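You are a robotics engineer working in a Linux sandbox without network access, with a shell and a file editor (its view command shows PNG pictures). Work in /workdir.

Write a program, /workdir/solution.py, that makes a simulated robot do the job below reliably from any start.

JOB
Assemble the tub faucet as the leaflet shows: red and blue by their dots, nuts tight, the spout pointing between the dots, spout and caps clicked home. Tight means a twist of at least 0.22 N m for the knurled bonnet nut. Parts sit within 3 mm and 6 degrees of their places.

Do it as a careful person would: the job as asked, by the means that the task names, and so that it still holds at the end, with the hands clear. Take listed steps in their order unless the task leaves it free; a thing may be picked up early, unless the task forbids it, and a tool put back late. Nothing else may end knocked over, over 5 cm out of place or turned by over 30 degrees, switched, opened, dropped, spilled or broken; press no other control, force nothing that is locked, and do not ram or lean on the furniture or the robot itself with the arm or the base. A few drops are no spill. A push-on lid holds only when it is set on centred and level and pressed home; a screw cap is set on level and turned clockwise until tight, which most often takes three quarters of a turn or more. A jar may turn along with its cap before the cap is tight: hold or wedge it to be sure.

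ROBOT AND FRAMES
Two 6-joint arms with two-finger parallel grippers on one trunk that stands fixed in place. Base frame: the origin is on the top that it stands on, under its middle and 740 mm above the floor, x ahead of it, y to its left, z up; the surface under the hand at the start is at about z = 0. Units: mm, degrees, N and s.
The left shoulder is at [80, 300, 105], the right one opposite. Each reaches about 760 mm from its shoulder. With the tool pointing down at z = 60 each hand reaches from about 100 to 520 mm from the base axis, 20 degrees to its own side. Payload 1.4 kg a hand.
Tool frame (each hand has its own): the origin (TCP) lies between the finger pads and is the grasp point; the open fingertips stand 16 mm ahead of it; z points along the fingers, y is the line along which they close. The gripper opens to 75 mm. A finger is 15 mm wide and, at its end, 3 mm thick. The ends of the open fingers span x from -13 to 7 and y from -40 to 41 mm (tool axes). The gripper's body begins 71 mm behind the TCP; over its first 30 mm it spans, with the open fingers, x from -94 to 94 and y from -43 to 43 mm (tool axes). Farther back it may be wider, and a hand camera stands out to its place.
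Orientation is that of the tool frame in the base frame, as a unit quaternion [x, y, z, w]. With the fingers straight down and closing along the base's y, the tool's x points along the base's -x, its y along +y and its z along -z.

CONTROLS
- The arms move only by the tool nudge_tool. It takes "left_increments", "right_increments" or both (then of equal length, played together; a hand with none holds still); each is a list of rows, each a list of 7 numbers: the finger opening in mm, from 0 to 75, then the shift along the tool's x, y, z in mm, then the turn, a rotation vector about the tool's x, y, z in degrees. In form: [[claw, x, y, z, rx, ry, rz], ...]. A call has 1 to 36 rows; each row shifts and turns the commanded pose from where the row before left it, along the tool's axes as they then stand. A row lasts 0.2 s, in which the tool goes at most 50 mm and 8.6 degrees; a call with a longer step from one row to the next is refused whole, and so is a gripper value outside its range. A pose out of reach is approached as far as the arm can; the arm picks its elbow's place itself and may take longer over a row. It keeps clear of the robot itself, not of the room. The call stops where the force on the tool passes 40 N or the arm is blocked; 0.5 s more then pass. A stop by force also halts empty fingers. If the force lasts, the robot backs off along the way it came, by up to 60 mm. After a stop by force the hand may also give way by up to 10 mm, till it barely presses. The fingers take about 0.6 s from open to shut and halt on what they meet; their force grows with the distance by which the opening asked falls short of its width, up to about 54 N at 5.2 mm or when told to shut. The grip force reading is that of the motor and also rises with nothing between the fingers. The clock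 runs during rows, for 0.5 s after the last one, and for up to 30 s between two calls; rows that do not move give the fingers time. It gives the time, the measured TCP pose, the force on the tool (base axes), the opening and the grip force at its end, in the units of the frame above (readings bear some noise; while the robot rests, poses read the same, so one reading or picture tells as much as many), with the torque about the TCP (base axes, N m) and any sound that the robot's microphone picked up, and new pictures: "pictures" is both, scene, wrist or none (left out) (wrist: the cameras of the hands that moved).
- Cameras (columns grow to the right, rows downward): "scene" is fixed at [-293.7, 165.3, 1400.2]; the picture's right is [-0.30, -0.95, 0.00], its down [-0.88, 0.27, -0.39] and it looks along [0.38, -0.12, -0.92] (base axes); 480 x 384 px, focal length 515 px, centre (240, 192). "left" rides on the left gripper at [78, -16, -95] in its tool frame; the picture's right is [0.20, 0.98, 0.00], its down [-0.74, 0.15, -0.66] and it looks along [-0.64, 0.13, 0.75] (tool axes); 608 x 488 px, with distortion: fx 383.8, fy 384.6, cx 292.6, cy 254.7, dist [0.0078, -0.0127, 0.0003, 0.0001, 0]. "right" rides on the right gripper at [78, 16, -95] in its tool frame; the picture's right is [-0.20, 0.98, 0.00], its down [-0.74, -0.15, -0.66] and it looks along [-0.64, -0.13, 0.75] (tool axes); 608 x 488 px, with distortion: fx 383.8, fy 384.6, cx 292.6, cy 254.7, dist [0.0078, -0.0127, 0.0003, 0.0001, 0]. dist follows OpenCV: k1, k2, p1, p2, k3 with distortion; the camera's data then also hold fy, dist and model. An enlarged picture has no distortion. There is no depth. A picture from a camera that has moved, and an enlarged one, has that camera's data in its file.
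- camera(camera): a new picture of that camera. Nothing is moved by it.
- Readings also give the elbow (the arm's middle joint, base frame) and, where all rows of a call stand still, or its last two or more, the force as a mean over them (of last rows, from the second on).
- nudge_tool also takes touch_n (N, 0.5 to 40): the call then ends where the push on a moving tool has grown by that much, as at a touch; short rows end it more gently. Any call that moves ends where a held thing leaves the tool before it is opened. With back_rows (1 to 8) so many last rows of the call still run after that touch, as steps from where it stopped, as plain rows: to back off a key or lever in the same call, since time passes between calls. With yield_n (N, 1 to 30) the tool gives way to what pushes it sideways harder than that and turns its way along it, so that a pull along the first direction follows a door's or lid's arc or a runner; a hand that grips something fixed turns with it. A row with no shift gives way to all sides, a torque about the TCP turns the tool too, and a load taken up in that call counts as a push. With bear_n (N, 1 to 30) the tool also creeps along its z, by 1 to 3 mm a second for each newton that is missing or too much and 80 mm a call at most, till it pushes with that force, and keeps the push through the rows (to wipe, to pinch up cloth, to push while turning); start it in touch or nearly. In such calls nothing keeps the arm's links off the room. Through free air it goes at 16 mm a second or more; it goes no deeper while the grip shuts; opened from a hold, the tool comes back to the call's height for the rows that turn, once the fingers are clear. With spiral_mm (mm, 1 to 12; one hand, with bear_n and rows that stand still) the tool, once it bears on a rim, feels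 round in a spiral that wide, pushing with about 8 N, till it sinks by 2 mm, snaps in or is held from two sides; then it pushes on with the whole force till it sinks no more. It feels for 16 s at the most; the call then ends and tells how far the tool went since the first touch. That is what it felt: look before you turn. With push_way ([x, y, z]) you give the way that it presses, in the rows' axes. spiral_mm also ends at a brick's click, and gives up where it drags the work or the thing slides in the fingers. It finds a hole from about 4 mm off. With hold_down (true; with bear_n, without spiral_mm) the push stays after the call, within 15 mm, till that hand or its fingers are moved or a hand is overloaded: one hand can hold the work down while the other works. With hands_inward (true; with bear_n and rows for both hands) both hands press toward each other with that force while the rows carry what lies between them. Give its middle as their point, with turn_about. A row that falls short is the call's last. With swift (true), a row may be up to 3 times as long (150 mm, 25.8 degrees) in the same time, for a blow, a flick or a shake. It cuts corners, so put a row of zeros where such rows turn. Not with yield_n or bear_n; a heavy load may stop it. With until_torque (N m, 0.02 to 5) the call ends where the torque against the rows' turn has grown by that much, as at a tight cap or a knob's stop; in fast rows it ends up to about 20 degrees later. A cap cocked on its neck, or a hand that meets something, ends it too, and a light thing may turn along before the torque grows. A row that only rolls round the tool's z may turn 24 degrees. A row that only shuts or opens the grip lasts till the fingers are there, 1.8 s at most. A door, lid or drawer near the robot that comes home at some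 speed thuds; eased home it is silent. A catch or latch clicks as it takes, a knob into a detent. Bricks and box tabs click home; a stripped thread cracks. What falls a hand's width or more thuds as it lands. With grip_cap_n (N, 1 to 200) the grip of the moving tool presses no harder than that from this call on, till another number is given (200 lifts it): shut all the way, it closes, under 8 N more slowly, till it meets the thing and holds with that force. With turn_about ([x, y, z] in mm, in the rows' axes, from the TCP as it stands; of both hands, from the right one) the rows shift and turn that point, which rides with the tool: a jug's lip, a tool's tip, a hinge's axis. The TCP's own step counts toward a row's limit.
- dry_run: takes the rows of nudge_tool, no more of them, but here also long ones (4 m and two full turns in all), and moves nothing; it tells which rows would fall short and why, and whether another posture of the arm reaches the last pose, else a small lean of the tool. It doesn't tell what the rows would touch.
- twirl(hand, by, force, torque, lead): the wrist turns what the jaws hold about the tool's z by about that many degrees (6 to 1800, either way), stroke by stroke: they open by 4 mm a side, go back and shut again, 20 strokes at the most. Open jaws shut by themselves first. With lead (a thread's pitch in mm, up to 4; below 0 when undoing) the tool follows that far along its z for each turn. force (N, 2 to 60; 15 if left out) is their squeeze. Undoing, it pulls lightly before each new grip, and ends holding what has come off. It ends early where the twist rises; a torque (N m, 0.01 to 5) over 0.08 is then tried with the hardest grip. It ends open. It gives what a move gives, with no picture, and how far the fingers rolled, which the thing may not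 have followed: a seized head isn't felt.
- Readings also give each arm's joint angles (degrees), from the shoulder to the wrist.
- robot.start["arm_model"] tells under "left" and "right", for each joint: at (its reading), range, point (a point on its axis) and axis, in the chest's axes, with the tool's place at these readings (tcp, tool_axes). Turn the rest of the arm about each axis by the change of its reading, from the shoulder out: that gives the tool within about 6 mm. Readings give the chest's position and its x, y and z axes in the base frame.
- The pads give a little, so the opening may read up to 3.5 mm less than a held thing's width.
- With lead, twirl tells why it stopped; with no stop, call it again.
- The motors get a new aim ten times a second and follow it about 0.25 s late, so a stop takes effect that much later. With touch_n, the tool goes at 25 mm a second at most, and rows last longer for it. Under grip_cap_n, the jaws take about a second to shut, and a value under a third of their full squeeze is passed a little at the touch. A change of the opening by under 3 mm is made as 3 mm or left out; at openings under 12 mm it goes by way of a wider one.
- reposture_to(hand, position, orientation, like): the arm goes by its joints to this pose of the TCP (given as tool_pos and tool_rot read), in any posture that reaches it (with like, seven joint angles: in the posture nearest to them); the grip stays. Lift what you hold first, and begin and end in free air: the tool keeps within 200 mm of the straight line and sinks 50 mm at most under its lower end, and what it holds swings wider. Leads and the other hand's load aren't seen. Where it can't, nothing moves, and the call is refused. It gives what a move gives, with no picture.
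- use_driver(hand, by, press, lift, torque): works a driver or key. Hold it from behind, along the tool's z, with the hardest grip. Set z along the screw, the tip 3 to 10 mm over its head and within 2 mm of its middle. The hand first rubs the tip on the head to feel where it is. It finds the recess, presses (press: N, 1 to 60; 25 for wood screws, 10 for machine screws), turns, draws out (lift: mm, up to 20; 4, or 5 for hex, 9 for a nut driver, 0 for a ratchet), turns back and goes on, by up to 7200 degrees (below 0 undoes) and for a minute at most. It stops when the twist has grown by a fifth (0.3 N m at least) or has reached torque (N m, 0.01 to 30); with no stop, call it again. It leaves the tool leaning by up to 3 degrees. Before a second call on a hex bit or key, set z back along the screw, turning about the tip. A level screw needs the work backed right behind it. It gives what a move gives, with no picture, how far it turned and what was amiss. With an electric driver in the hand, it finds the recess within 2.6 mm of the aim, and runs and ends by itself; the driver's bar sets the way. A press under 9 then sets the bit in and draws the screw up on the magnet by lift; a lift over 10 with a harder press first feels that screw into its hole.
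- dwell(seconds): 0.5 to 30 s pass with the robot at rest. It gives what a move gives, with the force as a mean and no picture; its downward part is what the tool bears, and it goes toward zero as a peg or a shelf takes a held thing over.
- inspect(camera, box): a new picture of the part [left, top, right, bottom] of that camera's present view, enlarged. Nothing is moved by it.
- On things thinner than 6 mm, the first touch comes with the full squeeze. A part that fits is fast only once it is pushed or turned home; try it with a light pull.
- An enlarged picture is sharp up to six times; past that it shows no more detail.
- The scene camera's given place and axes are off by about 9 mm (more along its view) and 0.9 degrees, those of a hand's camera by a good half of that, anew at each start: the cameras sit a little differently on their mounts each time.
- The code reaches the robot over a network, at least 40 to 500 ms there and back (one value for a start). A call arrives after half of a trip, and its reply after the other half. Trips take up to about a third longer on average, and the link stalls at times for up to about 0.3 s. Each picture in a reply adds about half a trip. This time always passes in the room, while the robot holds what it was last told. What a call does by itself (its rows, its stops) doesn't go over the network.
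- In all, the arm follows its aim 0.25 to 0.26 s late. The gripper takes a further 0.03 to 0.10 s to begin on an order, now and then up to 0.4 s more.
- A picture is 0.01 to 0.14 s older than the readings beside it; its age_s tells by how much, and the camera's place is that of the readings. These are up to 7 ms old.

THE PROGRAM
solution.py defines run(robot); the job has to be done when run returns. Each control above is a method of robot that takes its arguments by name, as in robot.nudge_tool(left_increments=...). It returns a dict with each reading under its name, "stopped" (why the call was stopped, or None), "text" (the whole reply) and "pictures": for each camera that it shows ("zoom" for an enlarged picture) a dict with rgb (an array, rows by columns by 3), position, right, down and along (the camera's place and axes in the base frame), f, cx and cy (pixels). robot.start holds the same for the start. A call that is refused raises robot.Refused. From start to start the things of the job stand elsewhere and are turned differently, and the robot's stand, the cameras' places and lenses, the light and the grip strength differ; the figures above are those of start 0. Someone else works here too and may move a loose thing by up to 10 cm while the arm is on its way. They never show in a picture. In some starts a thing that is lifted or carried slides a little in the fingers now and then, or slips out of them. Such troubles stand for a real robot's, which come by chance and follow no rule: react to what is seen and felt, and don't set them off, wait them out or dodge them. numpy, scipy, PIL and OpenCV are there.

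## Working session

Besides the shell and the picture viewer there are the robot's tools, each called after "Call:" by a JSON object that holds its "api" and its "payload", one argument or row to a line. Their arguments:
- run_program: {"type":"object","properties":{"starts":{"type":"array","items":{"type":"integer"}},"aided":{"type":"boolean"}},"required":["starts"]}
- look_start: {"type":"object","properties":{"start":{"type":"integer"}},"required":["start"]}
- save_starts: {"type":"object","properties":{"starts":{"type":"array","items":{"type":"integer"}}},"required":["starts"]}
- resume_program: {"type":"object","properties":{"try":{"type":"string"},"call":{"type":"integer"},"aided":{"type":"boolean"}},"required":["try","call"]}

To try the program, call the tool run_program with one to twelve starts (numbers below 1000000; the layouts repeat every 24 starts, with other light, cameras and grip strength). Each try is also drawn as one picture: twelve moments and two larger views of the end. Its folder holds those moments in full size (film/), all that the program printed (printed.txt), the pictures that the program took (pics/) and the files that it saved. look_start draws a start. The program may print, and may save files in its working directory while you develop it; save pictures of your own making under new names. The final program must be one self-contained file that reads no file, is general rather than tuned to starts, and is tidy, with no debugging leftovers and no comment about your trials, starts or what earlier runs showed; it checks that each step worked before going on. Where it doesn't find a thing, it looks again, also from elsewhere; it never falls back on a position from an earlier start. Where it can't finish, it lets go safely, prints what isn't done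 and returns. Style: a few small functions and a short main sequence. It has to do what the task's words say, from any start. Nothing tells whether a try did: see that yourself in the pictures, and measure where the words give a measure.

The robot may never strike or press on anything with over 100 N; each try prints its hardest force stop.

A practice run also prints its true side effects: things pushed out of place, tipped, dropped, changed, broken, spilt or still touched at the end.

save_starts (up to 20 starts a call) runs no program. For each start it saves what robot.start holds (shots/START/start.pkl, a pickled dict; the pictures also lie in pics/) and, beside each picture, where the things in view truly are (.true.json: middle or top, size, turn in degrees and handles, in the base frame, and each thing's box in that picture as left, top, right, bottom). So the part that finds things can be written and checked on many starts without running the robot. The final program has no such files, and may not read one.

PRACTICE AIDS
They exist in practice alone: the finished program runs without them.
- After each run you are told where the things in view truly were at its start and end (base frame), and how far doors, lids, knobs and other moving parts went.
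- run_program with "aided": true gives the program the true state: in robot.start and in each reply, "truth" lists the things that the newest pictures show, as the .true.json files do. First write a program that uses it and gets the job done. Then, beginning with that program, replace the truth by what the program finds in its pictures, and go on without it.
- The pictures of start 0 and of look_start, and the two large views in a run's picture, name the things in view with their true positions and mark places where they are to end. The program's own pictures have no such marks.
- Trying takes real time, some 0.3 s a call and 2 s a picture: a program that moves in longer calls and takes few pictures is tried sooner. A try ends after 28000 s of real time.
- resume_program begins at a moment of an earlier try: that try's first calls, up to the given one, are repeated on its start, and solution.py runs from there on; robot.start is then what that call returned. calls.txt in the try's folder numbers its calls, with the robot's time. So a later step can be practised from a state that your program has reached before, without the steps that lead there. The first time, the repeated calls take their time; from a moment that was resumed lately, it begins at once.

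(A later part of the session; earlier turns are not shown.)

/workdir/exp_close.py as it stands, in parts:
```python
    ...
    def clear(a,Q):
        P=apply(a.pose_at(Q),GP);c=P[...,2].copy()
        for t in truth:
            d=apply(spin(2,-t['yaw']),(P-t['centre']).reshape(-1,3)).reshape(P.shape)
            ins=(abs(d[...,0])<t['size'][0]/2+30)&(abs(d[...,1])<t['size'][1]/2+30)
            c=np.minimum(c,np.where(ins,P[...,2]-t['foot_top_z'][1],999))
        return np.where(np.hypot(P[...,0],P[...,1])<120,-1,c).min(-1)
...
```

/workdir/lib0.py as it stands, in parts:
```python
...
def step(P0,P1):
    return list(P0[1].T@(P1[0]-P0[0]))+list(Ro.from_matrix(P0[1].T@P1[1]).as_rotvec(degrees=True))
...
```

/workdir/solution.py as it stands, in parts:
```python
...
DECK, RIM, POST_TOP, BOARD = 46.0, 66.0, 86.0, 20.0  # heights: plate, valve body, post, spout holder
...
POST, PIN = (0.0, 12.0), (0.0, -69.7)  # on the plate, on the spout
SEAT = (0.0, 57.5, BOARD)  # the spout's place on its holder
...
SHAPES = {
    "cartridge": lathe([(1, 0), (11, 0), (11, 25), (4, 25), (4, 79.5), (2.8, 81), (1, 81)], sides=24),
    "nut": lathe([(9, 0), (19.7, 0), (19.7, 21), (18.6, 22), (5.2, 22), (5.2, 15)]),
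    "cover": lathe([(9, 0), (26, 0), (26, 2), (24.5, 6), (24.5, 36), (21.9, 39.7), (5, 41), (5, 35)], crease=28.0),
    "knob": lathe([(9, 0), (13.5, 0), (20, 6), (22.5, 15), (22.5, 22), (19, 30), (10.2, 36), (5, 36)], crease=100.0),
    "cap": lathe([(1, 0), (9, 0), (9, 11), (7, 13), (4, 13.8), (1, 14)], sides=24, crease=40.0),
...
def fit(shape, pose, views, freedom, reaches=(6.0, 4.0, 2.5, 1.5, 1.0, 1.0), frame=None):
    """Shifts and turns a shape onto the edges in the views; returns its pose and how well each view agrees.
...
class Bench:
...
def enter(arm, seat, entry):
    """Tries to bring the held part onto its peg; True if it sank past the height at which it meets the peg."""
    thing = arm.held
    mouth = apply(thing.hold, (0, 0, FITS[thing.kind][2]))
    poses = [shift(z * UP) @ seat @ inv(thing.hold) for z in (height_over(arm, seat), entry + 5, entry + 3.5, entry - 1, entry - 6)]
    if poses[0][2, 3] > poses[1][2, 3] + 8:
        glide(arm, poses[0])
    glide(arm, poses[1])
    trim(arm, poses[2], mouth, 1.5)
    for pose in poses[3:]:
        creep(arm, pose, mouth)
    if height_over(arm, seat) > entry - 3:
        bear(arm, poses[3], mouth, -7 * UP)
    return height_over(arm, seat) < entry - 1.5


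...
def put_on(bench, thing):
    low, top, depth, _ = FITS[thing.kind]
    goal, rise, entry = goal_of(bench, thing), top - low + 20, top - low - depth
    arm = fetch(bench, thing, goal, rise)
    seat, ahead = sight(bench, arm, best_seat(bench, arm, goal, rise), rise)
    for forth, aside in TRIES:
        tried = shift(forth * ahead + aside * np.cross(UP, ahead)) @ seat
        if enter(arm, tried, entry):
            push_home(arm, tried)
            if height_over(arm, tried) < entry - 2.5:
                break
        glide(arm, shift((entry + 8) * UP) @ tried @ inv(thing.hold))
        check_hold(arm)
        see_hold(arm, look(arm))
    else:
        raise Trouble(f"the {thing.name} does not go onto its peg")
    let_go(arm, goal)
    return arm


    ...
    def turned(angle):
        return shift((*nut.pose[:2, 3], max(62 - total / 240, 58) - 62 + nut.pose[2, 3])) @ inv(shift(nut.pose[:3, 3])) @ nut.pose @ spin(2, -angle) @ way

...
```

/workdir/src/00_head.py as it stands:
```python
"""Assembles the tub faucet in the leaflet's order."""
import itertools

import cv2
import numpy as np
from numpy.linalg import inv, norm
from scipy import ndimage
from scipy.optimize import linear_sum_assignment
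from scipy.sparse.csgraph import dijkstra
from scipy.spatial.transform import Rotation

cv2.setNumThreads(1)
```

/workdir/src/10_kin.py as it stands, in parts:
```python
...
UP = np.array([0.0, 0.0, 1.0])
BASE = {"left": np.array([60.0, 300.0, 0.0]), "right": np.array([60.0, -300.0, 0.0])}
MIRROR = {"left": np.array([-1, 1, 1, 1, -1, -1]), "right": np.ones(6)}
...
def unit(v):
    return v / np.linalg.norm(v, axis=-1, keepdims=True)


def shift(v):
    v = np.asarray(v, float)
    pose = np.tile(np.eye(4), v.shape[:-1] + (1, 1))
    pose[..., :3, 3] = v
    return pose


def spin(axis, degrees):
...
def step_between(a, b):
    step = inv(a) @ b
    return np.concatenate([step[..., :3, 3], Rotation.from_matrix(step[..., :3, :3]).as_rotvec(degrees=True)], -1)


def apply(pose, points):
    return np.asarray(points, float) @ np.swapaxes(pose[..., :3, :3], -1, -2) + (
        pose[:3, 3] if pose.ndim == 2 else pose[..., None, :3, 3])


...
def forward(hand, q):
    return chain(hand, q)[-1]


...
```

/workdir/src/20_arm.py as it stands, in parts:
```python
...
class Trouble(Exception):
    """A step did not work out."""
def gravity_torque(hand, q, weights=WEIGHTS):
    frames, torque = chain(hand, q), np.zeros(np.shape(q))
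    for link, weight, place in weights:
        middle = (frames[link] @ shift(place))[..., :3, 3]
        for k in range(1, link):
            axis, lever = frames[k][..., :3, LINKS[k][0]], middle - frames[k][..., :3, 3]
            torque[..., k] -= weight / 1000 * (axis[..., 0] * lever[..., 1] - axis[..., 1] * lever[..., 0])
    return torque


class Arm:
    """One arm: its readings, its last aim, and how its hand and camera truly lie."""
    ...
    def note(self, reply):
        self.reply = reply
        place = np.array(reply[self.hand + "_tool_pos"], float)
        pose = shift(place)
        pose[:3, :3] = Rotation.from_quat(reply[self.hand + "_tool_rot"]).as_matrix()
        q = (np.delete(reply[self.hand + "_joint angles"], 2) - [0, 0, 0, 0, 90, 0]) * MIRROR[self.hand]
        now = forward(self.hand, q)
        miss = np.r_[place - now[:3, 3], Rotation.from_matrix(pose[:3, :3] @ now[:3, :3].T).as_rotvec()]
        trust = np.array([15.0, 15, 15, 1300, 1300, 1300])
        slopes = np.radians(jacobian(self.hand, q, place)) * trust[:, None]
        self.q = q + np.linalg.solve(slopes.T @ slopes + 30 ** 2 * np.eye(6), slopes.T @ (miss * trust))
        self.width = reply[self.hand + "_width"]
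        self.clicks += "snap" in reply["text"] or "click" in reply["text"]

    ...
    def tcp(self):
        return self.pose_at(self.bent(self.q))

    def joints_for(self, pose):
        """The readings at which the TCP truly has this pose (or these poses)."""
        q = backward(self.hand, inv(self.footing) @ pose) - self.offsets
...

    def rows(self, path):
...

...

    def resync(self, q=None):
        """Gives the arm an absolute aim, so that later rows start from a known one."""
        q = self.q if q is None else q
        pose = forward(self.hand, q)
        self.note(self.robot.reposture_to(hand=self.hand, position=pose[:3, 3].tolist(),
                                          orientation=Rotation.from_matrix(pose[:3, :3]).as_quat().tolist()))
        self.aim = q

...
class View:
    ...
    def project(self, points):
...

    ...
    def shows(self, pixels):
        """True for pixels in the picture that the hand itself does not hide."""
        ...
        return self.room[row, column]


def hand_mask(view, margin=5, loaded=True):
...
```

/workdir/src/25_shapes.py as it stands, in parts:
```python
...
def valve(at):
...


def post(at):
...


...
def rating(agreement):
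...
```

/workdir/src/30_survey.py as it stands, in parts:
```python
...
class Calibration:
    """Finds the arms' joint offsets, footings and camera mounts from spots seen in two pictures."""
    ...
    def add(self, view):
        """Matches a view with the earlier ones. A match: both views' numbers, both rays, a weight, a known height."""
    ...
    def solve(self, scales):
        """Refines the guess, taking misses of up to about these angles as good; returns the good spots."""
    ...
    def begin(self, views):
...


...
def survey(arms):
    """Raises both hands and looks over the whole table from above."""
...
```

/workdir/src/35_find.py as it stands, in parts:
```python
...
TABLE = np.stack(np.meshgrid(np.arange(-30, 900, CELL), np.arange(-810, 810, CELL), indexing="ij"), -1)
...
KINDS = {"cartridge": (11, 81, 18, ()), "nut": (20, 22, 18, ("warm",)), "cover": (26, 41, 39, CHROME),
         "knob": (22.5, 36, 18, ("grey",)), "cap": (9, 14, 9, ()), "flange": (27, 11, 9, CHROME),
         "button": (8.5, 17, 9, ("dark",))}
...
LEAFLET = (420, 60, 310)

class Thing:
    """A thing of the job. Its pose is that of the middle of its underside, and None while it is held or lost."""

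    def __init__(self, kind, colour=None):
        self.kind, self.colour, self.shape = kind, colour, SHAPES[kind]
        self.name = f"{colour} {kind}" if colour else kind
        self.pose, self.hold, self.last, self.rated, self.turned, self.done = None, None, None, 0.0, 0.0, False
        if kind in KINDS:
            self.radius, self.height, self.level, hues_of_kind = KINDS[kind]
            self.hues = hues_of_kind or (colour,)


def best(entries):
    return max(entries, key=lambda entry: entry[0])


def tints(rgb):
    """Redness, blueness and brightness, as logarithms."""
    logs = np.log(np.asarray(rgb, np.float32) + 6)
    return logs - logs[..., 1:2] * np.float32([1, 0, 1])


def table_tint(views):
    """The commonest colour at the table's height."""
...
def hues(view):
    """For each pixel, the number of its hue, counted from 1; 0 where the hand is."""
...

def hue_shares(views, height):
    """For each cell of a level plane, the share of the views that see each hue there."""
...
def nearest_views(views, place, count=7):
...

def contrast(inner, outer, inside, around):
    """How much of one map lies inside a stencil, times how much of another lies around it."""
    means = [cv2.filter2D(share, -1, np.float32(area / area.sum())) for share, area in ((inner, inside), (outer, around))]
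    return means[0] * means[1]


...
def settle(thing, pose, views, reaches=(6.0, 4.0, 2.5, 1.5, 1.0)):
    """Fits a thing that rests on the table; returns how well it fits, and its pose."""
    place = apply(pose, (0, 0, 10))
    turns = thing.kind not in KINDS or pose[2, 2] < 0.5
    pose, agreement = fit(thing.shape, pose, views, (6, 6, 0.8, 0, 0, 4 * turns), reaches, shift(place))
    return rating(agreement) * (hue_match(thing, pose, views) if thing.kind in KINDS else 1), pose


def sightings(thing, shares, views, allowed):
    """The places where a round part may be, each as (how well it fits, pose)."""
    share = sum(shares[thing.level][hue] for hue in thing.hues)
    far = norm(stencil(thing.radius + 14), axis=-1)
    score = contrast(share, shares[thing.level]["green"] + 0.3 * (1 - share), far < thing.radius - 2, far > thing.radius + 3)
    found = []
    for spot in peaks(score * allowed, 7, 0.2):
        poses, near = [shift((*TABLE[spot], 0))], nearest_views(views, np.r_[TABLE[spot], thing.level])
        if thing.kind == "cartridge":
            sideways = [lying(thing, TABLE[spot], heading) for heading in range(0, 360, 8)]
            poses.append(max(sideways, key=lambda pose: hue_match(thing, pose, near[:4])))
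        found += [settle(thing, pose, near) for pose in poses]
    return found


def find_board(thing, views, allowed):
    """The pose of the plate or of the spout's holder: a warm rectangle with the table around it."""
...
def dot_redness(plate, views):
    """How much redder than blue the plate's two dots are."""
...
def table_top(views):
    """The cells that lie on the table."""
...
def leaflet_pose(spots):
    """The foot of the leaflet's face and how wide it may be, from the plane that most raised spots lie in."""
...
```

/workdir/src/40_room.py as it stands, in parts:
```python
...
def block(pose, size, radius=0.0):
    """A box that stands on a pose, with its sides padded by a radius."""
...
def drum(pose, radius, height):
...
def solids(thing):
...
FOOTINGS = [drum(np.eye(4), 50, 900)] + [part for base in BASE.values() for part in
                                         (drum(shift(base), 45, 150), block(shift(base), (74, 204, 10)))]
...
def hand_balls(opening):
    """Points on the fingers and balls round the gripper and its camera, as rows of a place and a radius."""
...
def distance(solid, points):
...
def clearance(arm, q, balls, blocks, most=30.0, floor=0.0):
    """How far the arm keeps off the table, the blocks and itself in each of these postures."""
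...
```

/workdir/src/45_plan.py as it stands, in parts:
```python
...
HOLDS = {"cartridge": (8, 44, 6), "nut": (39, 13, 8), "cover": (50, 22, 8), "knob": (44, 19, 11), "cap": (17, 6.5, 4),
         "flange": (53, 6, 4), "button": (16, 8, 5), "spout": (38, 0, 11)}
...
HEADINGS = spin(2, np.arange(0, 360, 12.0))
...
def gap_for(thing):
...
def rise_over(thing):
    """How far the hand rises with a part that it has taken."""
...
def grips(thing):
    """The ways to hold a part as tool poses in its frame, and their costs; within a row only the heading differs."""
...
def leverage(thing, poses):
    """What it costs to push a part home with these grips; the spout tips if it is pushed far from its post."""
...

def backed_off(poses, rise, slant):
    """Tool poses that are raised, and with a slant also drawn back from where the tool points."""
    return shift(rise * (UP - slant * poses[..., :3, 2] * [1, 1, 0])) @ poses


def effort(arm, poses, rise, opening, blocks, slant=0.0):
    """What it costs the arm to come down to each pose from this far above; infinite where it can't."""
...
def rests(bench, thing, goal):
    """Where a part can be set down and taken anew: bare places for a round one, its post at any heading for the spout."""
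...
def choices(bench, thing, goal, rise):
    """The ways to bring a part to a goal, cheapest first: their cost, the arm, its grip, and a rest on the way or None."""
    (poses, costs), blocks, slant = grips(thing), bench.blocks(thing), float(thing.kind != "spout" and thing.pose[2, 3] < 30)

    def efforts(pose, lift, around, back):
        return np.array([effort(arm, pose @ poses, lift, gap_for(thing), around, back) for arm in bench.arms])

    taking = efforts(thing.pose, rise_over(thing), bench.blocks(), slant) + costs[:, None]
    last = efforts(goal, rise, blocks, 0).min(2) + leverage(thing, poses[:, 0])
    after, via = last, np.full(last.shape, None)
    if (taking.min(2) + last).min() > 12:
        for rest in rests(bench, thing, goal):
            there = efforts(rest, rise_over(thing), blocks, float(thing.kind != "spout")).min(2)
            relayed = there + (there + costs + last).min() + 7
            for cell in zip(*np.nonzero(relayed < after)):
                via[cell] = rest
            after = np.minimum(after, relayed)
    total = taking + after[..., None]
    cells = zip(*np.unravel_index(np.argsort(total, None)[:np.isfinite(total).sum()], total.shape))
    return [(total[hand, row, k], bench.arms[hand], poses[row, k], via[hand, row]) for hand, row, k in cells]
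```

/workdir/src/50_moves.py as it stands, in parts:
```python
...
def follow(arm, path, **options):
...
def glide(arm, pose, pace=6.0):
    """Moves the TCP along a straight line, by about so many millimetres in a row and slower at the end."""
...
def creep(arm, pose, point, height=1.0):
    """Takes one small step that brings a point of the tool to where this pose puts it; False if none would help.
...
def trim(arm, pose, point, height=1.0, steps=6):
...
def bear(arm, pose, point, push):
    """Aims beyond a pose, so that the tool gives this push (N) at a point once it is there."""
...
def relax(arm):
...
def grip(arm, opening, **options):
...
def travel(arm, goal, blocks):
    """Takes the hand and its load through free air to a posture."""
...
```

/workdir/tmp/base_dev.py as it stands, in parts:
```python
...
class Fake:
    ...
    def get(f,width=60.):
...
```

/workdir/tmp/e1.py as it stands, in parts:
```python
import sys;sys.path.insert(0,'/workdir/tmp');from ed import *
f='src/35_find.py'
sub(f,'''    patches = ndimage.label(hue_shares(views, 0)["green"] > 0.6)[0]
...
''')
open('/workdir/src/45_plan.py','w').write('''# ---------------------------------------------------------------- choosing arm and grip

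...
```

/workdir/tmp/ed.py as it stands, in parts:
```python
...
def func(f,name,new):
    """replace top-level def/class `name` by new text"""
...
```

```bash
cd /workdir && sed -i "1s/.*/exec(open('\/workdir\/tmp\/pl.py').read().split(\"\\\\nif __name__\")[0])/" tmp/pf.py && head -1 tmp/pf.py && python3 tmp/pf.py
```

```text
exec(open('/workdir/tmp/pl.py').read().split("\nif __name__")[0])
red cartridge [776. 401.   0.] [0. 0. 1.] reach at grip 70 all 70 elbow>2 108
   [-0.89 -8.48 78.6 ] toolz [ 0.87  0.33 -0.37] [  5.  65.  39.   8. -15.  -6.] [17. 22. 33. 41.] [-6.6 -1.  14.  14. ]
   [ 0.89 -8.48 63.6 ] toolz [ 0.78  0.5  -0.37] [  2.  75.  23.  16. -29. -13.] [ 1. 10. 24. 32.] [-6.6  1.4 13.5 14. ]
   [ 0.96 -9.17 77.36] toolz [ 0.81  0.53 -0.24] [  1.  65.  46.  -6. -31.  -8.] [24. 28. 37. 44.] [-10.2  -2.2  12.3  14. ]
   [-4.26 -7.38 78.6 ] toolz [ 0.93 -0.05 -0.37] [11. 65. 40.  7. 13.  5.] [18. 23. 34. 42.] [-11.6  -3.6  14.   14. ]
   [-2.63 -8.11 78.6 ] toolz [ 0.92  0.15 -0.37] [ 8. 63. 44.  4. -1. -0.] [22. 26. 37. 44.] [-11.6  -3.6  14.   14. ]
   [-5.7  -6.33 78.6 ] toolz [ 0.9  -0.24 -0.37] [14. 73. 22. 18. 26. 12.] [ 0.  9. 23. 31.] [-12.7  -5.6  12.1  14. ]
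   [-0.96 -9.17 77.36] toolz [ 0.91  0.35 -0.24] [  4.  61.  56. -13. -16.  -4.] [34. 37. 47. 54.] [-13.5 -14.    5.9  14. ]
   [-0.89 -8.48 63.6 ] toolz [ 0.87  0.33 -0.37] [  5.  66.  42.   4. -15.  -6.] [20. 24. 35. 43.] [-15.1 -13.4  10.5  14. ]
   [ 0.89 -8.48 49.6 ] toolz [ 0.78  0.5  -0.37] [  2.  74.  28.  12. -29. -13.] [ 6. 13. 26. 34.] [-20.6 -12.6   0.9  14. ]
   [-0.89 -8.48 49.6 ] toolz [ 0.87  0.33 -0.37] [  5.  66.  44.   2. -15.  -6.] [22. 26. 37. 45.] [-20.6 -17.9  -1.9  14. ]
spout [681.96 437.95  20.  ] [0. 0. 1.] reach at grip 0 all 0 elbow>2 1
   [ -0.   -73.67 104.02] toolz [ 0.64 -0.76 -0.1 ] [34. 71. 21. 44. 82. 47.] [ -1. -99. -99. -99.] [10.5 14.  14.  14. ]
blue cartridge [133.15 400.26  11.04] [0.94 0.35 0.  ] reach at grip 231 all 88 elbow>2 1200
   [-7.88  5.72 61.03] toolz [ 0.11 -0.58 -0.8 ] [ 57.  19. 118.  71.  24.  44.] [17. 15.  7.  0.] [-5.3 -1.5  9.7 14. ]
   [-7.88  5.72 47.03] toolz [ 0.11 -0.58 -0.8 ] [ 59.  17. 121.  71.  23.  46.] [17. 15.  8.  1.] [-5.3 -2.7 14.  14. ]
   [-7.88  5.72 38.03] toolz [ 0.11 -0.58 -0.8 ] [ 60.  16. 123.  71.  22.  47.] [17. 15.  8.  1.] [-5.3 -0.2 14.  14. ]
   [-6.51  7.24 38.03] toolz [ 0.16 -0.73 -0.67] [ 65.  26. 117.  78.  27.  57.] [10.  7. -0. -8.] [-7.4  0.6 14.  14. ]
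   [-7.46  5.42 48.36] toolz [-0.03 -0.62 -0.78] [ 55.  22. 117.  75.  19.  45.] [13. 11.  4. -3.] [-8.  -5.8  7.3 14. ]
   [-6.51  7.24 47.03] toolz [ 0.16 -0.73 -0.67] [ 63.  27. 116.  78.  28.  56.] [10.  7. -1. -8.] [-7.4  0.6 14.  14. ]
   [-7.88  5.72 76.03] toolz [ 0.11 -0.58 -0.8 ] [ 56.  21. 115.  71.  24.  43.] [17. 14.  7.  0.] [-8.1 -4.4  5.  14. ]
   [-6.51  7.24 61.03] toolz [ 0.16 -0.73 -0.67] [ 61.  28. 113.  79.  29.  54.] [ 9.  7. -1. -9.] [-7.4 -6.1 14.  14. ]
   [-7.46  5.42 39.36] toolz [-0.03 -0.62 -0.78] [ 56.  21. 119.  74.  18.  46.] [14. 11.  4. -3.] [-8.7 -3.9  8.4 14. ]
   [-7.46  5.42 62.36] toolz [-0.03 -0.62 -0.78] [ 54.  24. 114.  75.  20.  43.] [13. 11.  3. -4.] [-9.1 -5.4  6.  14. ]
```

```bash
cd /workdir && cat > src/60_hands.py <<'E'
# ---------------------------------------------------------------- the bench, and looking at it

PARKED = np.array([-32.0, -32, 92, 75, 0, 0])
OUTLOOKS = np.array([spin(2, side) @ spin(1, 180 - slope) @ spin(2, roll) @ shift(-far * UP) @ spin(0, -10)
                     for side in range(0, 360, 20) for slope in (12, 25, 38, 52) for roll in range(0, 360, 30)
                     for far in (230, 290, 370, 470)])


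class Bench:
    """What is known of the table, and the two arms that work on it."""

    def __init__(self, robot):
        self.robot, self.arms = robot, [Arm(robot, hand) for hand in BASE]
        self.arms[0].other, self.arms[1].other = self.arms[::-1]
        self.calibration = Calibration(self.arms)
        self.things = [Thing(kind, colour) for kind in ("cartridge", "nut", "cover", "knob", "cap") for colour in ("red", "blue")]
        self.things += [Thing(kind) for kind in ("flange", "spout", "button", "holder", "plate")]
        self.parts, (self.spout, _, self.holder, self.plate) = self.things[:-2], self.things[-4:]
        self.fixed, self.table, self.valves, self.eyes = list(FOOTINGS), None, {}, [np.zeros(3)]

    def loose(self):
        return [thing for thing in self.parts if thing.kind in KINDS and not thing.mounted]

    def blocks(self, *without):
        return self.fixed + [solid for thing in self.things if thing not in without and thing.pose is not None
                             for solid in solids(thing)]

    def bare(self, *without):
        """The cells of the table on which nothing is known to stand."""
        cells, feet = np.insert(TABLE, 2, 8.0, -1), [drum(shift(place), 85, 20) for place in (*BASE.values(), (0, 0, 0))]
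        return self.table & (np.min([distance(solid, cells) for solid in self.blocks(*without) + feet], 0) > 0)


def park(bench, arm):
    posture = PARKED * MIRROR[arm.hand]
    if abs(arm.q - posture).max() > 4:
        travel(arm, posture, bench.blocks())


def go(bench, arm, pose):
    park(bench, arm.other)
    travel(arm, arm.joints_for(pose), bench.blocks())


def look(arm):
    view = arm.view(arm.robot.camera(camera=arm.hand)["pictures"][arm.hand])
    view.hues = hues(view)
    return view


def looks_from(bench, arm, poses):
    """Pictures from those of these tool poses that the arm gets to."""
    views = []
    for pose in poses:
        try:
            go(bench, arm, pose)
            views.append(look(arm))
        except Trouble as trouble:
            print("a look is left out:", trouble)
    return views


def look_at(bench, place, count, far=230.0):
    """Pictures of a place from about this far, and from sides from which it has not been seen yet."""
    eyes, blocks = shift(place) @ OUTLOOKS, bench.blocks()
    lines = np.linspace(place, eyes[:, :3, 3], 9)[2:]
    costs = abs(norm(eyes[:, :3, 3] - place, axis=1) - far) / 50 + 4 * (1 + eyes[:, 2, 2])
    costs[np.min([distance(solid, lines) for solid in bench.fixed], (0, 1)) < 10] = np.inf
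    options = []
    for arm in bench.arms:
        poses = eyes @ inv(arm.mount)
        high = np.flatnonzero((apply(poses, [(0, 0, 16), (-94, 0, -55)])[..., 2].min(1) > 125) & np.isfinite(costs))
        totals = costs[high] + effort(arm, shift(-15 * UP) @ poses[high], 15, arm.opening, blocks)
        options.append((-totals.min(initial=np.inf), arm, high, totals))
    (_, arm, high, totals), chosen = best(options), []
    while len(chosen) < count and np.isfinite(totals).any():
        apart = norm(eyes[high, None, :3, 3] - np.array(bench.eyes), axis=2).min(1)
        chosen.append(high[(totals + 6 * np.exp(-apart / 80)).argmin()])
        bench.eyes.append(eyes[chosen[-1], :3, 3])
    return looks_from(bench, arm, eyes[chosen] @ inv(arm.mount))


def study_plate(bench, arm, count=5):
    """Pictures of the plate from postures like those of the work, which differ as much as they can."""
    places = shift(apply(bench.plate.pose, [(x, 0, z) for x in (-VALVE, 0, VALVE) for z in (115, 150)]))
    poses = (places[:, None, None] @ HEADINGS[::2, None] @ spin(1, [190, 175, 160, 140])).reshape(-1, 4, 4)
    poses = poses[effort(arm, poses, 10, arm.opening, bench.blocks()) < 2.5]
    postures, chosen = arm.joints_for(poses) * [1, 1, 1, 1, 1, 0.4], [0]
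    while len(poses) and len(chosen) <= count:
        chosen.append(norm(postures[:, None] - postures[chosen], axis=2).min(1).argmax())
    return looks_from(bench, arm, poses[sorted(set(chosen[1:]), key=lambda k: postures[k, 5])])
E
python3 - <<'E'
import sys;sys.path.insert(0,'/workdir/tmp');from ed import *
func('src/35_find.py','Thing','''
class Thing:
    """A thing of the job. Its pose is that of the middle of its underside, and None while it is held or lost."""

    def __init__(self, kind, colour=None):
        self.kind, self.colour, self.shape = kind, colour, SHAPES[kind]
        self.name = f"{colour} {kind}" if colour else kind
        self.pose, self.hold, self.last, self.rated, self.mounted, self.turned = None, None, None, 0.0, False, 0.0
        if kind in KINDS:
            self.radius, self.height, self.level, hues_of_kind = KINDS[kind]
            self.hues = hues_of_kind or (colour,)

    def lose(self, pose):
        self.pose, self.mounted, self.last = None, False, middle(pose) * [1, 1, 0]


def middle(pose):
    return apply(pose, (0, 0, 10))


def around(place, reach):
    return norm(TABLE - place[:2], axis=-1) < reach
''')
sub('src/35_find.py','''    place = apply(pose, (0, 0, 10))
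    turns = thing.kind not in KINDS or pose[2, 2] < 0.5
    pose, agreement = fit(thing.shape, pose, views, (6, 6, 0.8, 0, 0, 4 * turns), reaches, shift(place))''','''    turns = thing.kind not in KINDS or pose[2, 2] < 0.5
    pose, agreement = fit(thing.shape, pose, views, (6, 6, 0.8, 0, 0, 4 * turns), reaches, shift(middle(pose)))''')
sub('src/35_find.py','def contrast(inner, outer, inside, around):','def contrast(inner, outer, inside, outside):')
sub('src/35_find.py','(outer, around))]','(outer, outside))]')
sub('src/20_arm.py','''        middle = (frames[link] @ shift(place))[..., :3, 3]''','''        centre = (frames[link] @ shift(place))[..., :3, 3]''')
sub('src/20_arm.py','''middle - frames[k][..., :3, 3]''','''centre - frames[k][..., :3, 3]''')
sub('src/20_arm.py','''        self.width = reply[self.hand + "_width"]
''','''        self.width, self.force = reply[self.hand + "_width"], norm(reply[self.hand + "_wrist_force"])
        self.torque = reply[self.hand + "_wrist_torque"][2]
''')
sub('src/20_arm.py','''    def resync(self, q=None):''','''    def reaches(self, postures):
        """Asks whether the arm gets through these postures without coming too near the robot itself."""
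        raised = np.r_[postures[0][0], -10, 80, 75, 0, postures[0][5]]
        ends = [self.aim, raised, *postures]
        path = np.vstack([np.linspace(a, b, 8)[1:] for a, b in zip(ends, ends[1:])])
        return "every row is in reach" in self.robot.dry_run(**{self.hand + "_increments": self.rows(path)})["text"]

    def resync(self, q=None):''')
E
cat > src/65_search.py <<'E'
# ---------------------------------------------------------------- looking for things


def assign(bench, things, views, within=True):
    """Gives each of these round parts its own place, so that they fit the views best on the whole."""
    shares = {level: hue_shares(views, level) for level in {thing.level for thing in things}}
    allowed, places, seen, options = bench.bare(*things) & within, [], {}, {}
    for row, thing in enumerate(things):
        if (thing.kind, thing.hues) not in seen:
            seen[thing.kind, thing.hues] = sightings(thing, shares[thing.level], views, allowed)
        for rated, pose in seen[thing.kind, thing.hues]:
            column = next((k for k, place in enumerate(places) if norm(place - middle(pose)) < 28), len(places))
            places[column:column + 1] = [middle(pose)]
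            options[row, column] = best([(rated, pose), options.get((row, column), (0.0, None))])
    worth = np.full((len(things), len(places) + len(things)), 0.08)
    for cell, (rated, _) in options.items():
        worth[cell] = max(rated, 0.08)
    for thing, cell in zip(things, zip(*linear_sum_assignment(np.sqrt(worth), maximize=True))):
        thing.rated, thing.pose = options[cell] if worth[cell] > 0.08 else (0.0, None)


def find_spout(bench, views, within=True):
    holder, spout = bench.holder, bench.spout
    holder.rated, holder.pose = find_board(holder, views, bench.bare(holder, spout, *bench.loose()) & within)
    seat = holder.pose @ shift(SEAT)
    near = nearest_views(views, apply(seat, (0, -60, 80)), 5)
    spout.rated, spout.pose = best([settle(spout, seat @ spin(2, turn), near, (3, 2, 1.5, 1)) for turn in (0, -4, 4)])


def find_all(bench, views):
    bench.plate.rated, bench.plate.pose = find_board(bench.plate, views, bench.bare(*bench.things))
    redness = dot_redness(bench.plate.pose, views)
    bench.valves = dict(zip(("red", "blue") if redness[0] > redness[1] else ("blue", "red"), (-VALVE, VALVE)))
    find_spout(bench, views)
    assign(bench, bench.loose(), views)


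def take_stock(bench, views, spots):
    for arm in bench.arms:
        arm.tint = table_tint([view for view in views if view.arm is arm])
    for view in views:
        view.hues = hues(view)
    bench.table = table_top(views)
    if (spots[:, 2] > DECK + 15).sum() > 25:
        foot, width = leaflet_pose(spots)
        bench.fixed.append(block(foot @ shift((0, LEAFLET[1] / 2, 0)), (width,) + LEAFLET[1:]))
    find_all(bench, views)


def look_closer(bench):
    """Close pictures of the holder, the plate and all doubtful parts; till then the spout may be anywhere on its holder."""
    bench.fixed.append(drum(bench.holder.pose, 105, 140))
    views = look_at(bench, bench.holder.pose[:3, 3] + 145 * UP, 3, 260)
    for arm in bench.arms:
        views += study_plate(bench, arm)
    doubtful = [middle(thing.pose) for thing in bench.loose() if 0 < thing.rated < 0.25]
    for place in sorted(doubtful, key=lambda place: place[1]):
        if sum(norm(view.eye - place) < 330 for view in nearest_views(views, place)) < 2:
            views += look_at(bench, place, 2)
    bench.fixed.pop()
    return views


def find_things(bench):
    views = survey(bench.arms)
    take_stock(bench, views, bench.calibration.begin(views))
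    for view in look_closer(bench):
        bench.calibration.add(view)
    bench.calibration.solve((0.4, 0.2, 0.12, 0.08))
    find_all(bench, bench.calibration.views)
    if any(thing.pose is None for thing in bench.loose()):
        assign(bench, bench.loose(), bench.calibration.views + sweep(bench))


def sweep(bench):
    """Close pictures of the whole table."""
    places = [(x, y, 0) for y in (-500, -250, 0, 250, 500) for x in (130, 380, 630)]
    return [view for place in places if (bench.bare() & around(np.array(place), 60)).any()
            for view in look_at(bench, np.array(place), 2, 300)]


def search(bench, thing):
    """Looks for a part that is not where it was: first near there, then all over the table."""
    views = []
    for reach in (130, 260) if thing.last is not None else ():
        views += look_at(bench, thing.last, 3, 180 + reach)
        if thing is bench.spout:
            find_spout(bench, views, around(thing.last, reach + 150))
        else:
            assign(bench, [thing], views, around(thing.last, reach))
        if thing.rated > 0.15:
            return
    if thing is not bench.spout:
        assign(bench, bench.loose(), views + sweep(bench))
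    if thing.pose is None:
        raise Trouble(f"the {thing.name} is not to be found")
E
cat > src/67_carry.py <<'E'
# ---------------------------------------------------------------- taking and setting down


def see_hold(arm, view):
    """Measures how the part lies in the fingers, where it may have slid or turned."""
    thing, found = arm.held, []
    shape, tilts = (thing.shape[thing.shape[:, 2] > 45], (0,)) if thing.kind == "spout" else (thing.shape, (0, -10, 10))
    view.room = hand_mask(view, 3, loaded=False)
    for drop, tilt in itertools.product((0, 5, 10, 15), tilts):
        guess = shift(-drop * UP) @ view.tcp @ spin(1, tilt) @ thing.hold
        if thing.kind == "spout":
            pose, agreement = fit(shape, guess, [view], (1, 0.5, 1, 0.3, 0.7, 0.3), (2.5, 1.5, 1, 0.7), view.tcp)
        else:
            pose, agreement = fit(shape, guess, [view], (2.5, 1.5, 2.5, 1, 3, 1), (4, 2.5, 1.5, 1, 0.7), view.tcp)
        found.append((rating(agreement) + 0.07 * (drop == tilt == 0), inv(view.tcp) @ pose))
    thing.rated, thing.hold = best(found)
    view.load = apply(thing.hold, thing.shape[:, :3])
    view.room = hand_mask(view, 3)
    return view


def check_hold(arm):
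    thing = arm.held
    if abs(arm.width - HOLDS[thing.kind][0]) > 4.5:
        thing.lose(arm.tcp() @ thing.hold)
        arm.held = None
        raise Trouble(f"the {thing.name} is not in the fingers")


def confirm(bench, thing, view):
    """Fits a part anew from close by; it is lost if it is not seen there, or better seen beside."""
    rated, pose = settle(thing, thing.pose, [view])
    rivals = []
    if thing.kind in KINDS and not thing.mounted:
        rivals = sightings(thing, hue_shares([view], thing.level), [view], bench.bare(thing) & around(middle(pose), 45))
    if rated < max([0.08] + [other for other, place in rivals if norm(middle(place) - middle(pose)) > 6]):
        thing.lose(thing.pose)
        raise Trouble(f"the {thing.name} is no longer where it was")
    thing.pose = pose


def choose(bench, thing, goal):
    """The arm and the grip to take a part with, and where to set it down on its way to the goal, if at all."""
    for _, arm, way, rest in choices(bench, thing, goal, rise_to(thing))[:40]:
        park(bench, arm.other)
        pose = thing.pose @ way
        if arm.reaches(arm.joints_for(np.array([backed_off(pose, rise_over(thing), slant_for(thing, thing.pose)), pose]))):
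            return arm, way, rest
    raise Trouble(f"no hand gets hold of the {thing.name}")


def take(bench, arm, thing, way):
    """Picks a part up with this grip."""
    rise, slant = rise_over(thing), slant_for(thing, thing.pose)
    arm.opening = gap_for(thing)
    go(bench, arm, backed_off(thing.pose @ way, rise, slant))
    confirm(bench, thing, look(arm))
    glide(arm, backed_off(thing.pose @ way, 2, slant))
    trim(arm, thing.pose @ way, (2, 0, 10), 0.6)
    grip(arm, 0.0)
    thing.hold, thing.pose, thing.mounted, arm.held = inv(arm.tcp()) @ thing.pose, None, False, thing
    check_hold(arm)
    glide(arm, backed_off(arm.tcp(), rise, slant), 8)
    check_hold(arm)


def best_seat(bench, arm, goals, rise):
    """Of the held part's poses at these goals, the cost and the pose that suit the arm best."""
    thing, goals = arm.held, np.reshape(goals, (-1, 1, 4, 4))
    seats = (goals @ (HEADINGS[:1] if thing.kind == "spout" else HEADINGS)).reshape(-1, 4, 4)
    costs = effort(arm, seats @ inv(thing.hold), rise, gap_for(thing), bench.blocks(), slant_for(thing, seats[0]))
    return costs.min(), seats[costs.argmin()]


def let_go(arm, pose):
    thing = arm.held
    relax(arm)
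    grip(arm, gap_for(thing))
    thing.pose, arm.held = pose, None
    glide(arm, backed_off(arm.tcp(), 25, slant_for(thing, pose)))


def set_down(bench, arm, rest):
    """Puts the held part on this rest if the arm gets there, else on another one."""
    thing = arm.held
    cost, seat = best_seat(bench, arm, rest, rise_over(thing)) if rest is not None else (np.inf, None)
    if np.isinf(cost):
        cost, seat = best_seat(bench, arm, rests(bench, thing, goal_of(bench, thing)), rise_over(thing))
    if np.isinf(cost):
        raise Trouble(f"there is no place to set the {thing.name} down")
    if thing is bench.spout:
        seat = thread(bench, arm, seat)
        glide(arm, shift(4.5 * UP) @ seat @ inv(thing.hold), 4)
        return let_go(arm, seat @ shift(1.5 * UP) @ spin(0, 4))
    go(bench, arm, backed_off(seat @ inv(thing.hold), rise_over(thing), 1.0))
    see_hold(arm, look(arm))
    glide(arm, backed_off(seat @ inv(thing.hold), 12, 0.0))
    glide(arm, backed_off(seat @ inv(thing.hold), -1, 0.0))
    let_go(arm, shift((middle(arm.tcp() @ thing.hold) - middle(seat)) * [1, 1, 0]) @ seat)


def fetch(bench, thing, goal):
    """Gets a part into a hand that can bring it to its goal; returns that arm and the part's pose there."""
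    for _ in range(4):
        arm, rest = next((arm for arm in bench.arms if arm.held), None), None
        if arm is None:
            if thing.pose is None:
                search(bench, thing)
            arm, way, rest = choose(bench, thing, goal)
            take(bench, arm, thing, way)
        see_hold(arm, look(arm))
        cost, seat = best_seat(bench, arm, goal, rise_to(thing))
        if rest is None and np.isfinite(cost):
            return arm, seat
        set_down(bench, arm, rest)
    raise Trouble(f"no hand can bring the {thing.name} to its place")
E
cat > src/70_job.py <<'E'
# ---------------------------------------------------------------- putting the parts on

# For each part: the height of its seat and of its peg's top, and how deep in the part the peg meets its hole.
FITS = {"cartridge": (50, RIM, 0), "nut": (62, 131, 17), "cover": (DECK, 131, 38), "knob": (87, 131, 0), "cap": (123, 131, 0),
        "flange": (DECK, POST_TOP, 0), "spout": (57, POST_TOP, 0), "button": (169, 177.5, 0)}
SLIDING, CLICKING = ("nut", "cover", "flange"), ("cap", "spout", "button")
TRIES = ((0, 0), (2.5, 0), (-2.5, 0), (0, 2.5), (0, -2.5), (5, 0), (-5, 0), (3, 3), (-3, -3), (3, -3), (-3, 3))
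ASIDE = np.vstack([np.zeros(3)] + [far * HEADINGS[::2, :3, 0] for far in (10, 20, 32, 45)])


def rise_to(thing):
    """How far above its seat a part is brought."""
    low, top, _ = FITS[thing.kind]
    return top - low + (9.0 if thing.kind == "spout" else 16.0)


def goal_of(bench, thing):
    low = FITS[thing.kind][0]
    if thing.kind == "button":
        return bench.spout.pose @ shift((*PIN, low - FITS["spout"][0]))
    return bench.plate.pose @ shift((bench.valves[thing.colour], 0, low) if thing.colour else (*POST, low))


def peg_of(thing):
    """The edges of what a part goes on, in the frame of the part's goal."""
    def above(kind, lowest):
        shape = SHAPES[kind] + np.r_[0, 0, FITS[kind][0], np.zeros(11)]
        return shape[shape[:, 2] > lowest]

    if thing.kind == "button":
        shape = above("spout", 163) - np.r_[PIN, np.zeros(12)]
        shape = shape[norm(shape[:, :2], axis=1) < 8]
    elif thing.kind in ("flange", "spout"):
        shape = post((0, 0))
    elif thing.kind == "cartridge":
        shape = valve((0, 0))
    else:
        shape = above("cartridge", {"nut": RIM, "cover": 80, "knob": 87, "cap": 123}[thing.kind])
    return shape - np.r_[0, 0, FITS[thing.kind][0], np.zeros(11)]


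def lookout(bench, arm, seat, peg):
    """The tool pose over a seat from which the camera sees the top of the peg past the held part."""
    view, thing = see_hold(arm, look(arm)), arm.held
    poses = shift(ASIDE + rise_to(thing) * UP) @ seat @ inv(thing.hold)
    top = apply(seat, peg[peg[:, 2] > peg[:, 2].max() - 12, :3][::5])
    hidden = 1 - view.shows(view.project(apply(view.tcp @ inv(poses), np.vstack([top + 5 * UP, top])))).mean(1)
    costs = effort(arm, shift(-8 * UP) @ poses, 8, gap_for(thing), bench.blocks()) / 4 + norm(ASIDE, axis=1) / 10 + 25 * hidden
    return poses[costs.argmin()]


def sight(bench, arm, seat):
    """Holds the part where the camera sees both it and its peg; returns the seat as seen."""
    thing, peg = arm.held, peg_of(arm.held)
    go(bench, arm, lookout(bench, arm, seat, peg))
    check_hold(arm)
    view, wobble, found = see_hold(arm, look(arm)), 2.5 * (thing.kind == "nut"), []
    for x, y in ((0, 0), (4, 0), (-4, 0), (0, 4), (0, -4)):
        pose, agreement = fit(peg, shift((x, y, 0)) @ seat, [view], (2, 2, 0.7, wobble, wobble, 0), (4, 2.5, 1.5, 1, 0.7))
        found.append((rating(agreement) + 0.07 * (x == y == 0), pose))
    rated, seen = best(found)
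    top = (0, 0, FITS[thing.kind][1] - FITS[thing.kind][0])
    return shift((apply(seen, top) - apply(seat, top)) * [1, 1, 0] * (rated > 0.25)) @ seat


def height_over(arm, seat):
    return (arm.tcp() @ arm.held.hold)[2, 3] - seat[2, 3]


def enter(arm, seat, entry):
    """Tries to bring the held part onto its peg; True if it sank past the height at which it meets the peg."""
    thing = arm.held
    mouth = apply(thing.hold, (0, 0, FITS[thing.kind][2]))
    poses = [shift(z * UP) @ seat @ inv(thing.hold) for z in (height_over(arm, seat), entry + 5, entry + 3.5, entry - 1, entry - 6)]
    if poses[0][2, 3] > poses[1][2, 3] + 2:
        glide(arm, poses[0])
    glide(arm, poses[1])
    trim(arm, poses[2], mouth, 1.5)
    for pose in poses[3:]:
        creep(arm, pose, mouth)
    if height_over(arm, seat) > entry - 3:
        bear(arm, poses[3], mouth, -7 * UP)
    return height_over(arm, seat) < entry - 1.5


def thread(bench, arm, seat):
    """Brings the held part onto its peg, feeling round for it if need be; returns the seat that it has found."""
    thing, seat = arm.held, sight(bench, arm, seat)
    low, top, depth = FITS[thing.kind]
    ahead = unit((arm.tcp() @ arm.mount - seat)[:3, 3] * [1, 1, 0])
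    for forth, aside in TRIES:
        tried = shift(forth * ahead + aside * np.cross(UP, ahead)) @ seat
        if enter(arm, tried, top - low - depth):
            return tried
        glide(arm, shift((top - low - depth + 8) * UP) @ tried @ inv(thing.hold))
        check_hold(arm)
        see_hold(arm, look(arm))
    raise Trouble(f"the {thing.name} does not go onto its peg")


def push_home(arm, seat, clicks):
    """Pushes the held part down its peg, ever harder where it sticks, till it clicks or stands firm on its seat."""
    thing, force = arm.held, 6.0
    mouth, pose = apply(thing.hold, (0, 0, FITS[thing.kind][2])), seat @ inv(thing.hold)
    way = unit(seat[:3, 3] - apply(pose, (2, 0, 6))) if thing.kind == "spout" else -UP
    if thing.kind in SLIDING:
        glide(arm, pose, 4)
    if thing.kind == "spout":
        glide(arm, shift(5 * UP) @ pose, 4)
        trim(arm, shift(height_over(arm, seat) * UP) @ pose, mouth)
    for _ in range(30):
        before = height_over(arm, seat)
        bear(arm, shift((before - 1.5) * UP) @ pose, mouth, force * way)
        height = height_over(arm, seat)
        if arm.clicks > clicks:
            return
        if norm((apply(arm.tcp(), mouth) - seat[:3, 3])[:2]) > 7 or height < -8:
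            break
        if before - height < 1.0:
            if height < 3 and thing.kind not in CLICKING and (thing.kind in SLIDING or arm.force > 24):
                return
            if arm.force > (15 if thing.kind in SLIDING else 34) or force > 50:
                break
            force += 4.5
    raise Trouble(f"the {thing.name} does not go home")


def put_on(bench, thing):
    arm, seat = fetch(bench, thing, goal_of(bench, thing))
    clicks = arm.clicks
    try:
        seat = thread(bench, arm, seat)
        if arm.clicks == clicks:
            push_home(arm, seat, clicks)
    except Trouble:
        if arm.clicks == clicks:
            raise
    thing.mounted = True
    let_go(arm, goal_of(bench, thing))


def stroke_for(bench, nut):
    """The arm and the tool poses, in clockwise order and 5 degrees apart, of the longest turn that the nut can be given."""
    (poses, costs), found = grips(nut), []
    for arm in bench.arms:
        free = effort(arm, nut.pose @ poses, 12, gap_for(nut), bench.blocks()) < 11
        for row, first in zip(*np.nonzero(free & ~np.roll(free, -1, 1))):
            count = min(15, free[row, (first - np.arange(len(HEADINGS))) % len(HEADINGS)].argmin())
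            found.append((count - 3 * costs[row], arm, nut.pose @ spin(2, -np.arange(0, 12 * count - 11, 5.0)) @ poses[row, first]))
    if not found:
        raise Trouble(f"no hand can turn the {nut.name}")
    return best(found)[1:]


def turn(arm, nut, poses):
    """Grips the nut and turns it through these poses; returns how far it went if it came to a stop, else None."""
    trim(arm, poses[0], apply(inv(poses[0]) @ nut.pose, (0, 0, HOLDS["nut"][1])), 1.0, 2)
    grip(arm, 0.0)
    if abs(arm.width - HOLDS["nut"][0]) > 4.5:
        raise Trouble(f"the fingers have missed the {nut.name}")
    for first in range(1, len(poses), 3):
        follow(arm, arm.joints_for(poses[first:first + 3]))
        nut.turned += 5 * len(poses[first:first + 3])
        if abs(arm.torque) > 0.32:
            return 5 * first


def tighten(bench, nut):
    """Turns a nut stroke by stroke, till it also stands against a fresh grip."""
    (arm, stroke), stopped = stroke_for(bench, nut), False
    arm.opening = gap_for(nut)
    go(bench, arm, shift(12 * UP) @ stroke[0])
    glide(arm, stroke[0])
    while nut.turned < 2500:
        poses = shift(-min(nut.turned / 270, 4) * UP) @ stroke
        stop = turn(arm, nut, poses)
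        relax(arm)
        grip(arm, gap_for(nut))
        if stopped and stop is not None and stop < 30:
            return glide(arm, shift(15 * UP) @ arm.tcp())
        stopped = stop is not None
        reached = norm(step_between(poses, arm.tcp())[:, 3:], axis=1).argmin()
        follow(arm, arm.joints_for(poses[reached::-1]))
    raise Trouble(f"the {nut.name} does not get tight")
E
cat > src/80_main.py <<'E'
# ---------------------------------------------------------------- the job


def back_off(bench, arm):
    """After a trouble: opens an empty hand, and lifts the hand and what it holds clear of the work."""
    arm.resync()
    thing, rise = arm.held, 30.0
    if thing and abs(arm.width - HOLDS[thing.kind][0]) > 4.5:
        thing.lose(arm.tcp() @ thing.hold)
        arm.held = None
    if arm.held:
        over = (arm.tcp() @ thing.hold - goal_of(bench, thing))[:3, 3]
        rise = rise_to(thing) - over[2] if norm(over[:2]) < 25 else rise
    else:
        grip(arm, float(np.clip(arm.width + 20, arm.opening, 75)) if arm.opening == 0 else arm.opening)
    if rise > 0 and clearance(arm, arm.q[None], hand_balls(arm.opening), bench.blocks(), 40.0)[0] < 35:
        glide(arm, shift(rise * UP) @ arm.tcp())


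def attempt(bench, step, *things):
    """Tries a step till it has worked; False if it won't."""
    for _ in range(6):
        try:
            step(bench, *things)
            return True
        except (Trouble, bench.robot.Refused) as trouble:
            print("trouble:", trouble)
        for arm in bench.arms:
            with contextlib.suppress(Trouble, bench.robot.Refused):
                back_off(bench, arm)
    return False


def retire(bench):
    """Sets down what a hand still holds, and takes both hands clear."""
    for arm in bench.arms:
        if arm.held:
            set_down(bench, arm, None)
    for arm in sorted(bench.arms, key=lambda arm: arm.tcp()[2, 3]):
        park(bench, arm)


def run(robot):
    bench = Bench(robot)
    steps = [("find the parts", find_things)]
    for thing in bench.parts:
        steps.append((f"put the {thing.name} on", put_on, thing))
        steps += [(f"tighten the {thing.name}", tighten, thing)] * (thing.kind == "nut")
    while steps and attempt(bench, *steps[0][1:]):
        steps.pop(0)
    attempt(bench, retire)
    print("Not done: " + ", ".join(step[0] for step in steps) if steps else "The faucet is assembled.")
E
python3 - <<'E'
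import sys;sys.path.insert(0,'/workdir/tmp');from ed import *
sub('src/00_head.py','import itertools\n','import contextlib\nimport itertools\n')
sub('src/35_find.py','''    share = sum(shares[thing.level][hue] for hue in thing.hues)''','''    share = sum(shares[hue] for hue in thing.hues)''')
sub('src/35_find.py','shares[thing.level]["green"]','shares["green"]')
sub('src/45_plan.py','''def backed_off(''','''def slant_for(thing, pose):
    """Round parts on the table are approached along the tool, all else from straight above."""
    return float(thing.kind != "spout" and pose[2, 3] < 30)


def backed_off(''')
sub('src/45_plan.py','''    (poses, costs), blocks, slant = grips(thing), bench.blocks(thing), float(thing.kind != "spout" and thing.pose[2, 3] < 30)

    def efforts(pose, lift, around, back):
        return np.array([effort(arm, pose @ poses, lift, gap_for(thing), around, back) for arm in bench.arms])

    taking = efforts(thing.pose, rise_over(thing), bench.blocks(), slant) + costs[:, None]
    last = efforts(goal, rise, blocks, 0).min(2) + leverage(thing, poses[:, 0])''','''    (poses, costs), others = grips(thing), bench.blocks(thing)

    def efforts(pose, lift, blocks):
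        return np.array([effort(arm, pose @ poses, lift, gap_for(thing), blocks, slant_for(thing, pose)) for arm in bench.arms])

    taking = efforts(thing.pose, rise_over(thing), bench.blocks()) + costs[:, None]
    last = efforts(goal, rise, others).min(2) + leverage(thing, poses[:, 0])''')
sub('src/45_plan.py','''efforts(rest, rise_over(thing), blocks, float(thing.kind != "spout")).min(2)''','''efforts(rest, rise_over(thing), others).min(2)''')
E
grep -n "bench.thing(\|\.thing(" src/*.py; python3 - <<'E'
exec(open('/workdir/tmp/base_dev.py').read())
print(forward('right',PARKED)[:3], len(OUTLOOKS))
E
```

```text
[[  -0.6     0.53    0.6   230.53]
 [   0.37    0.85   -0.37 -406.56]
 [  -0.71    0.     -0.71  302.32]] 3456
```

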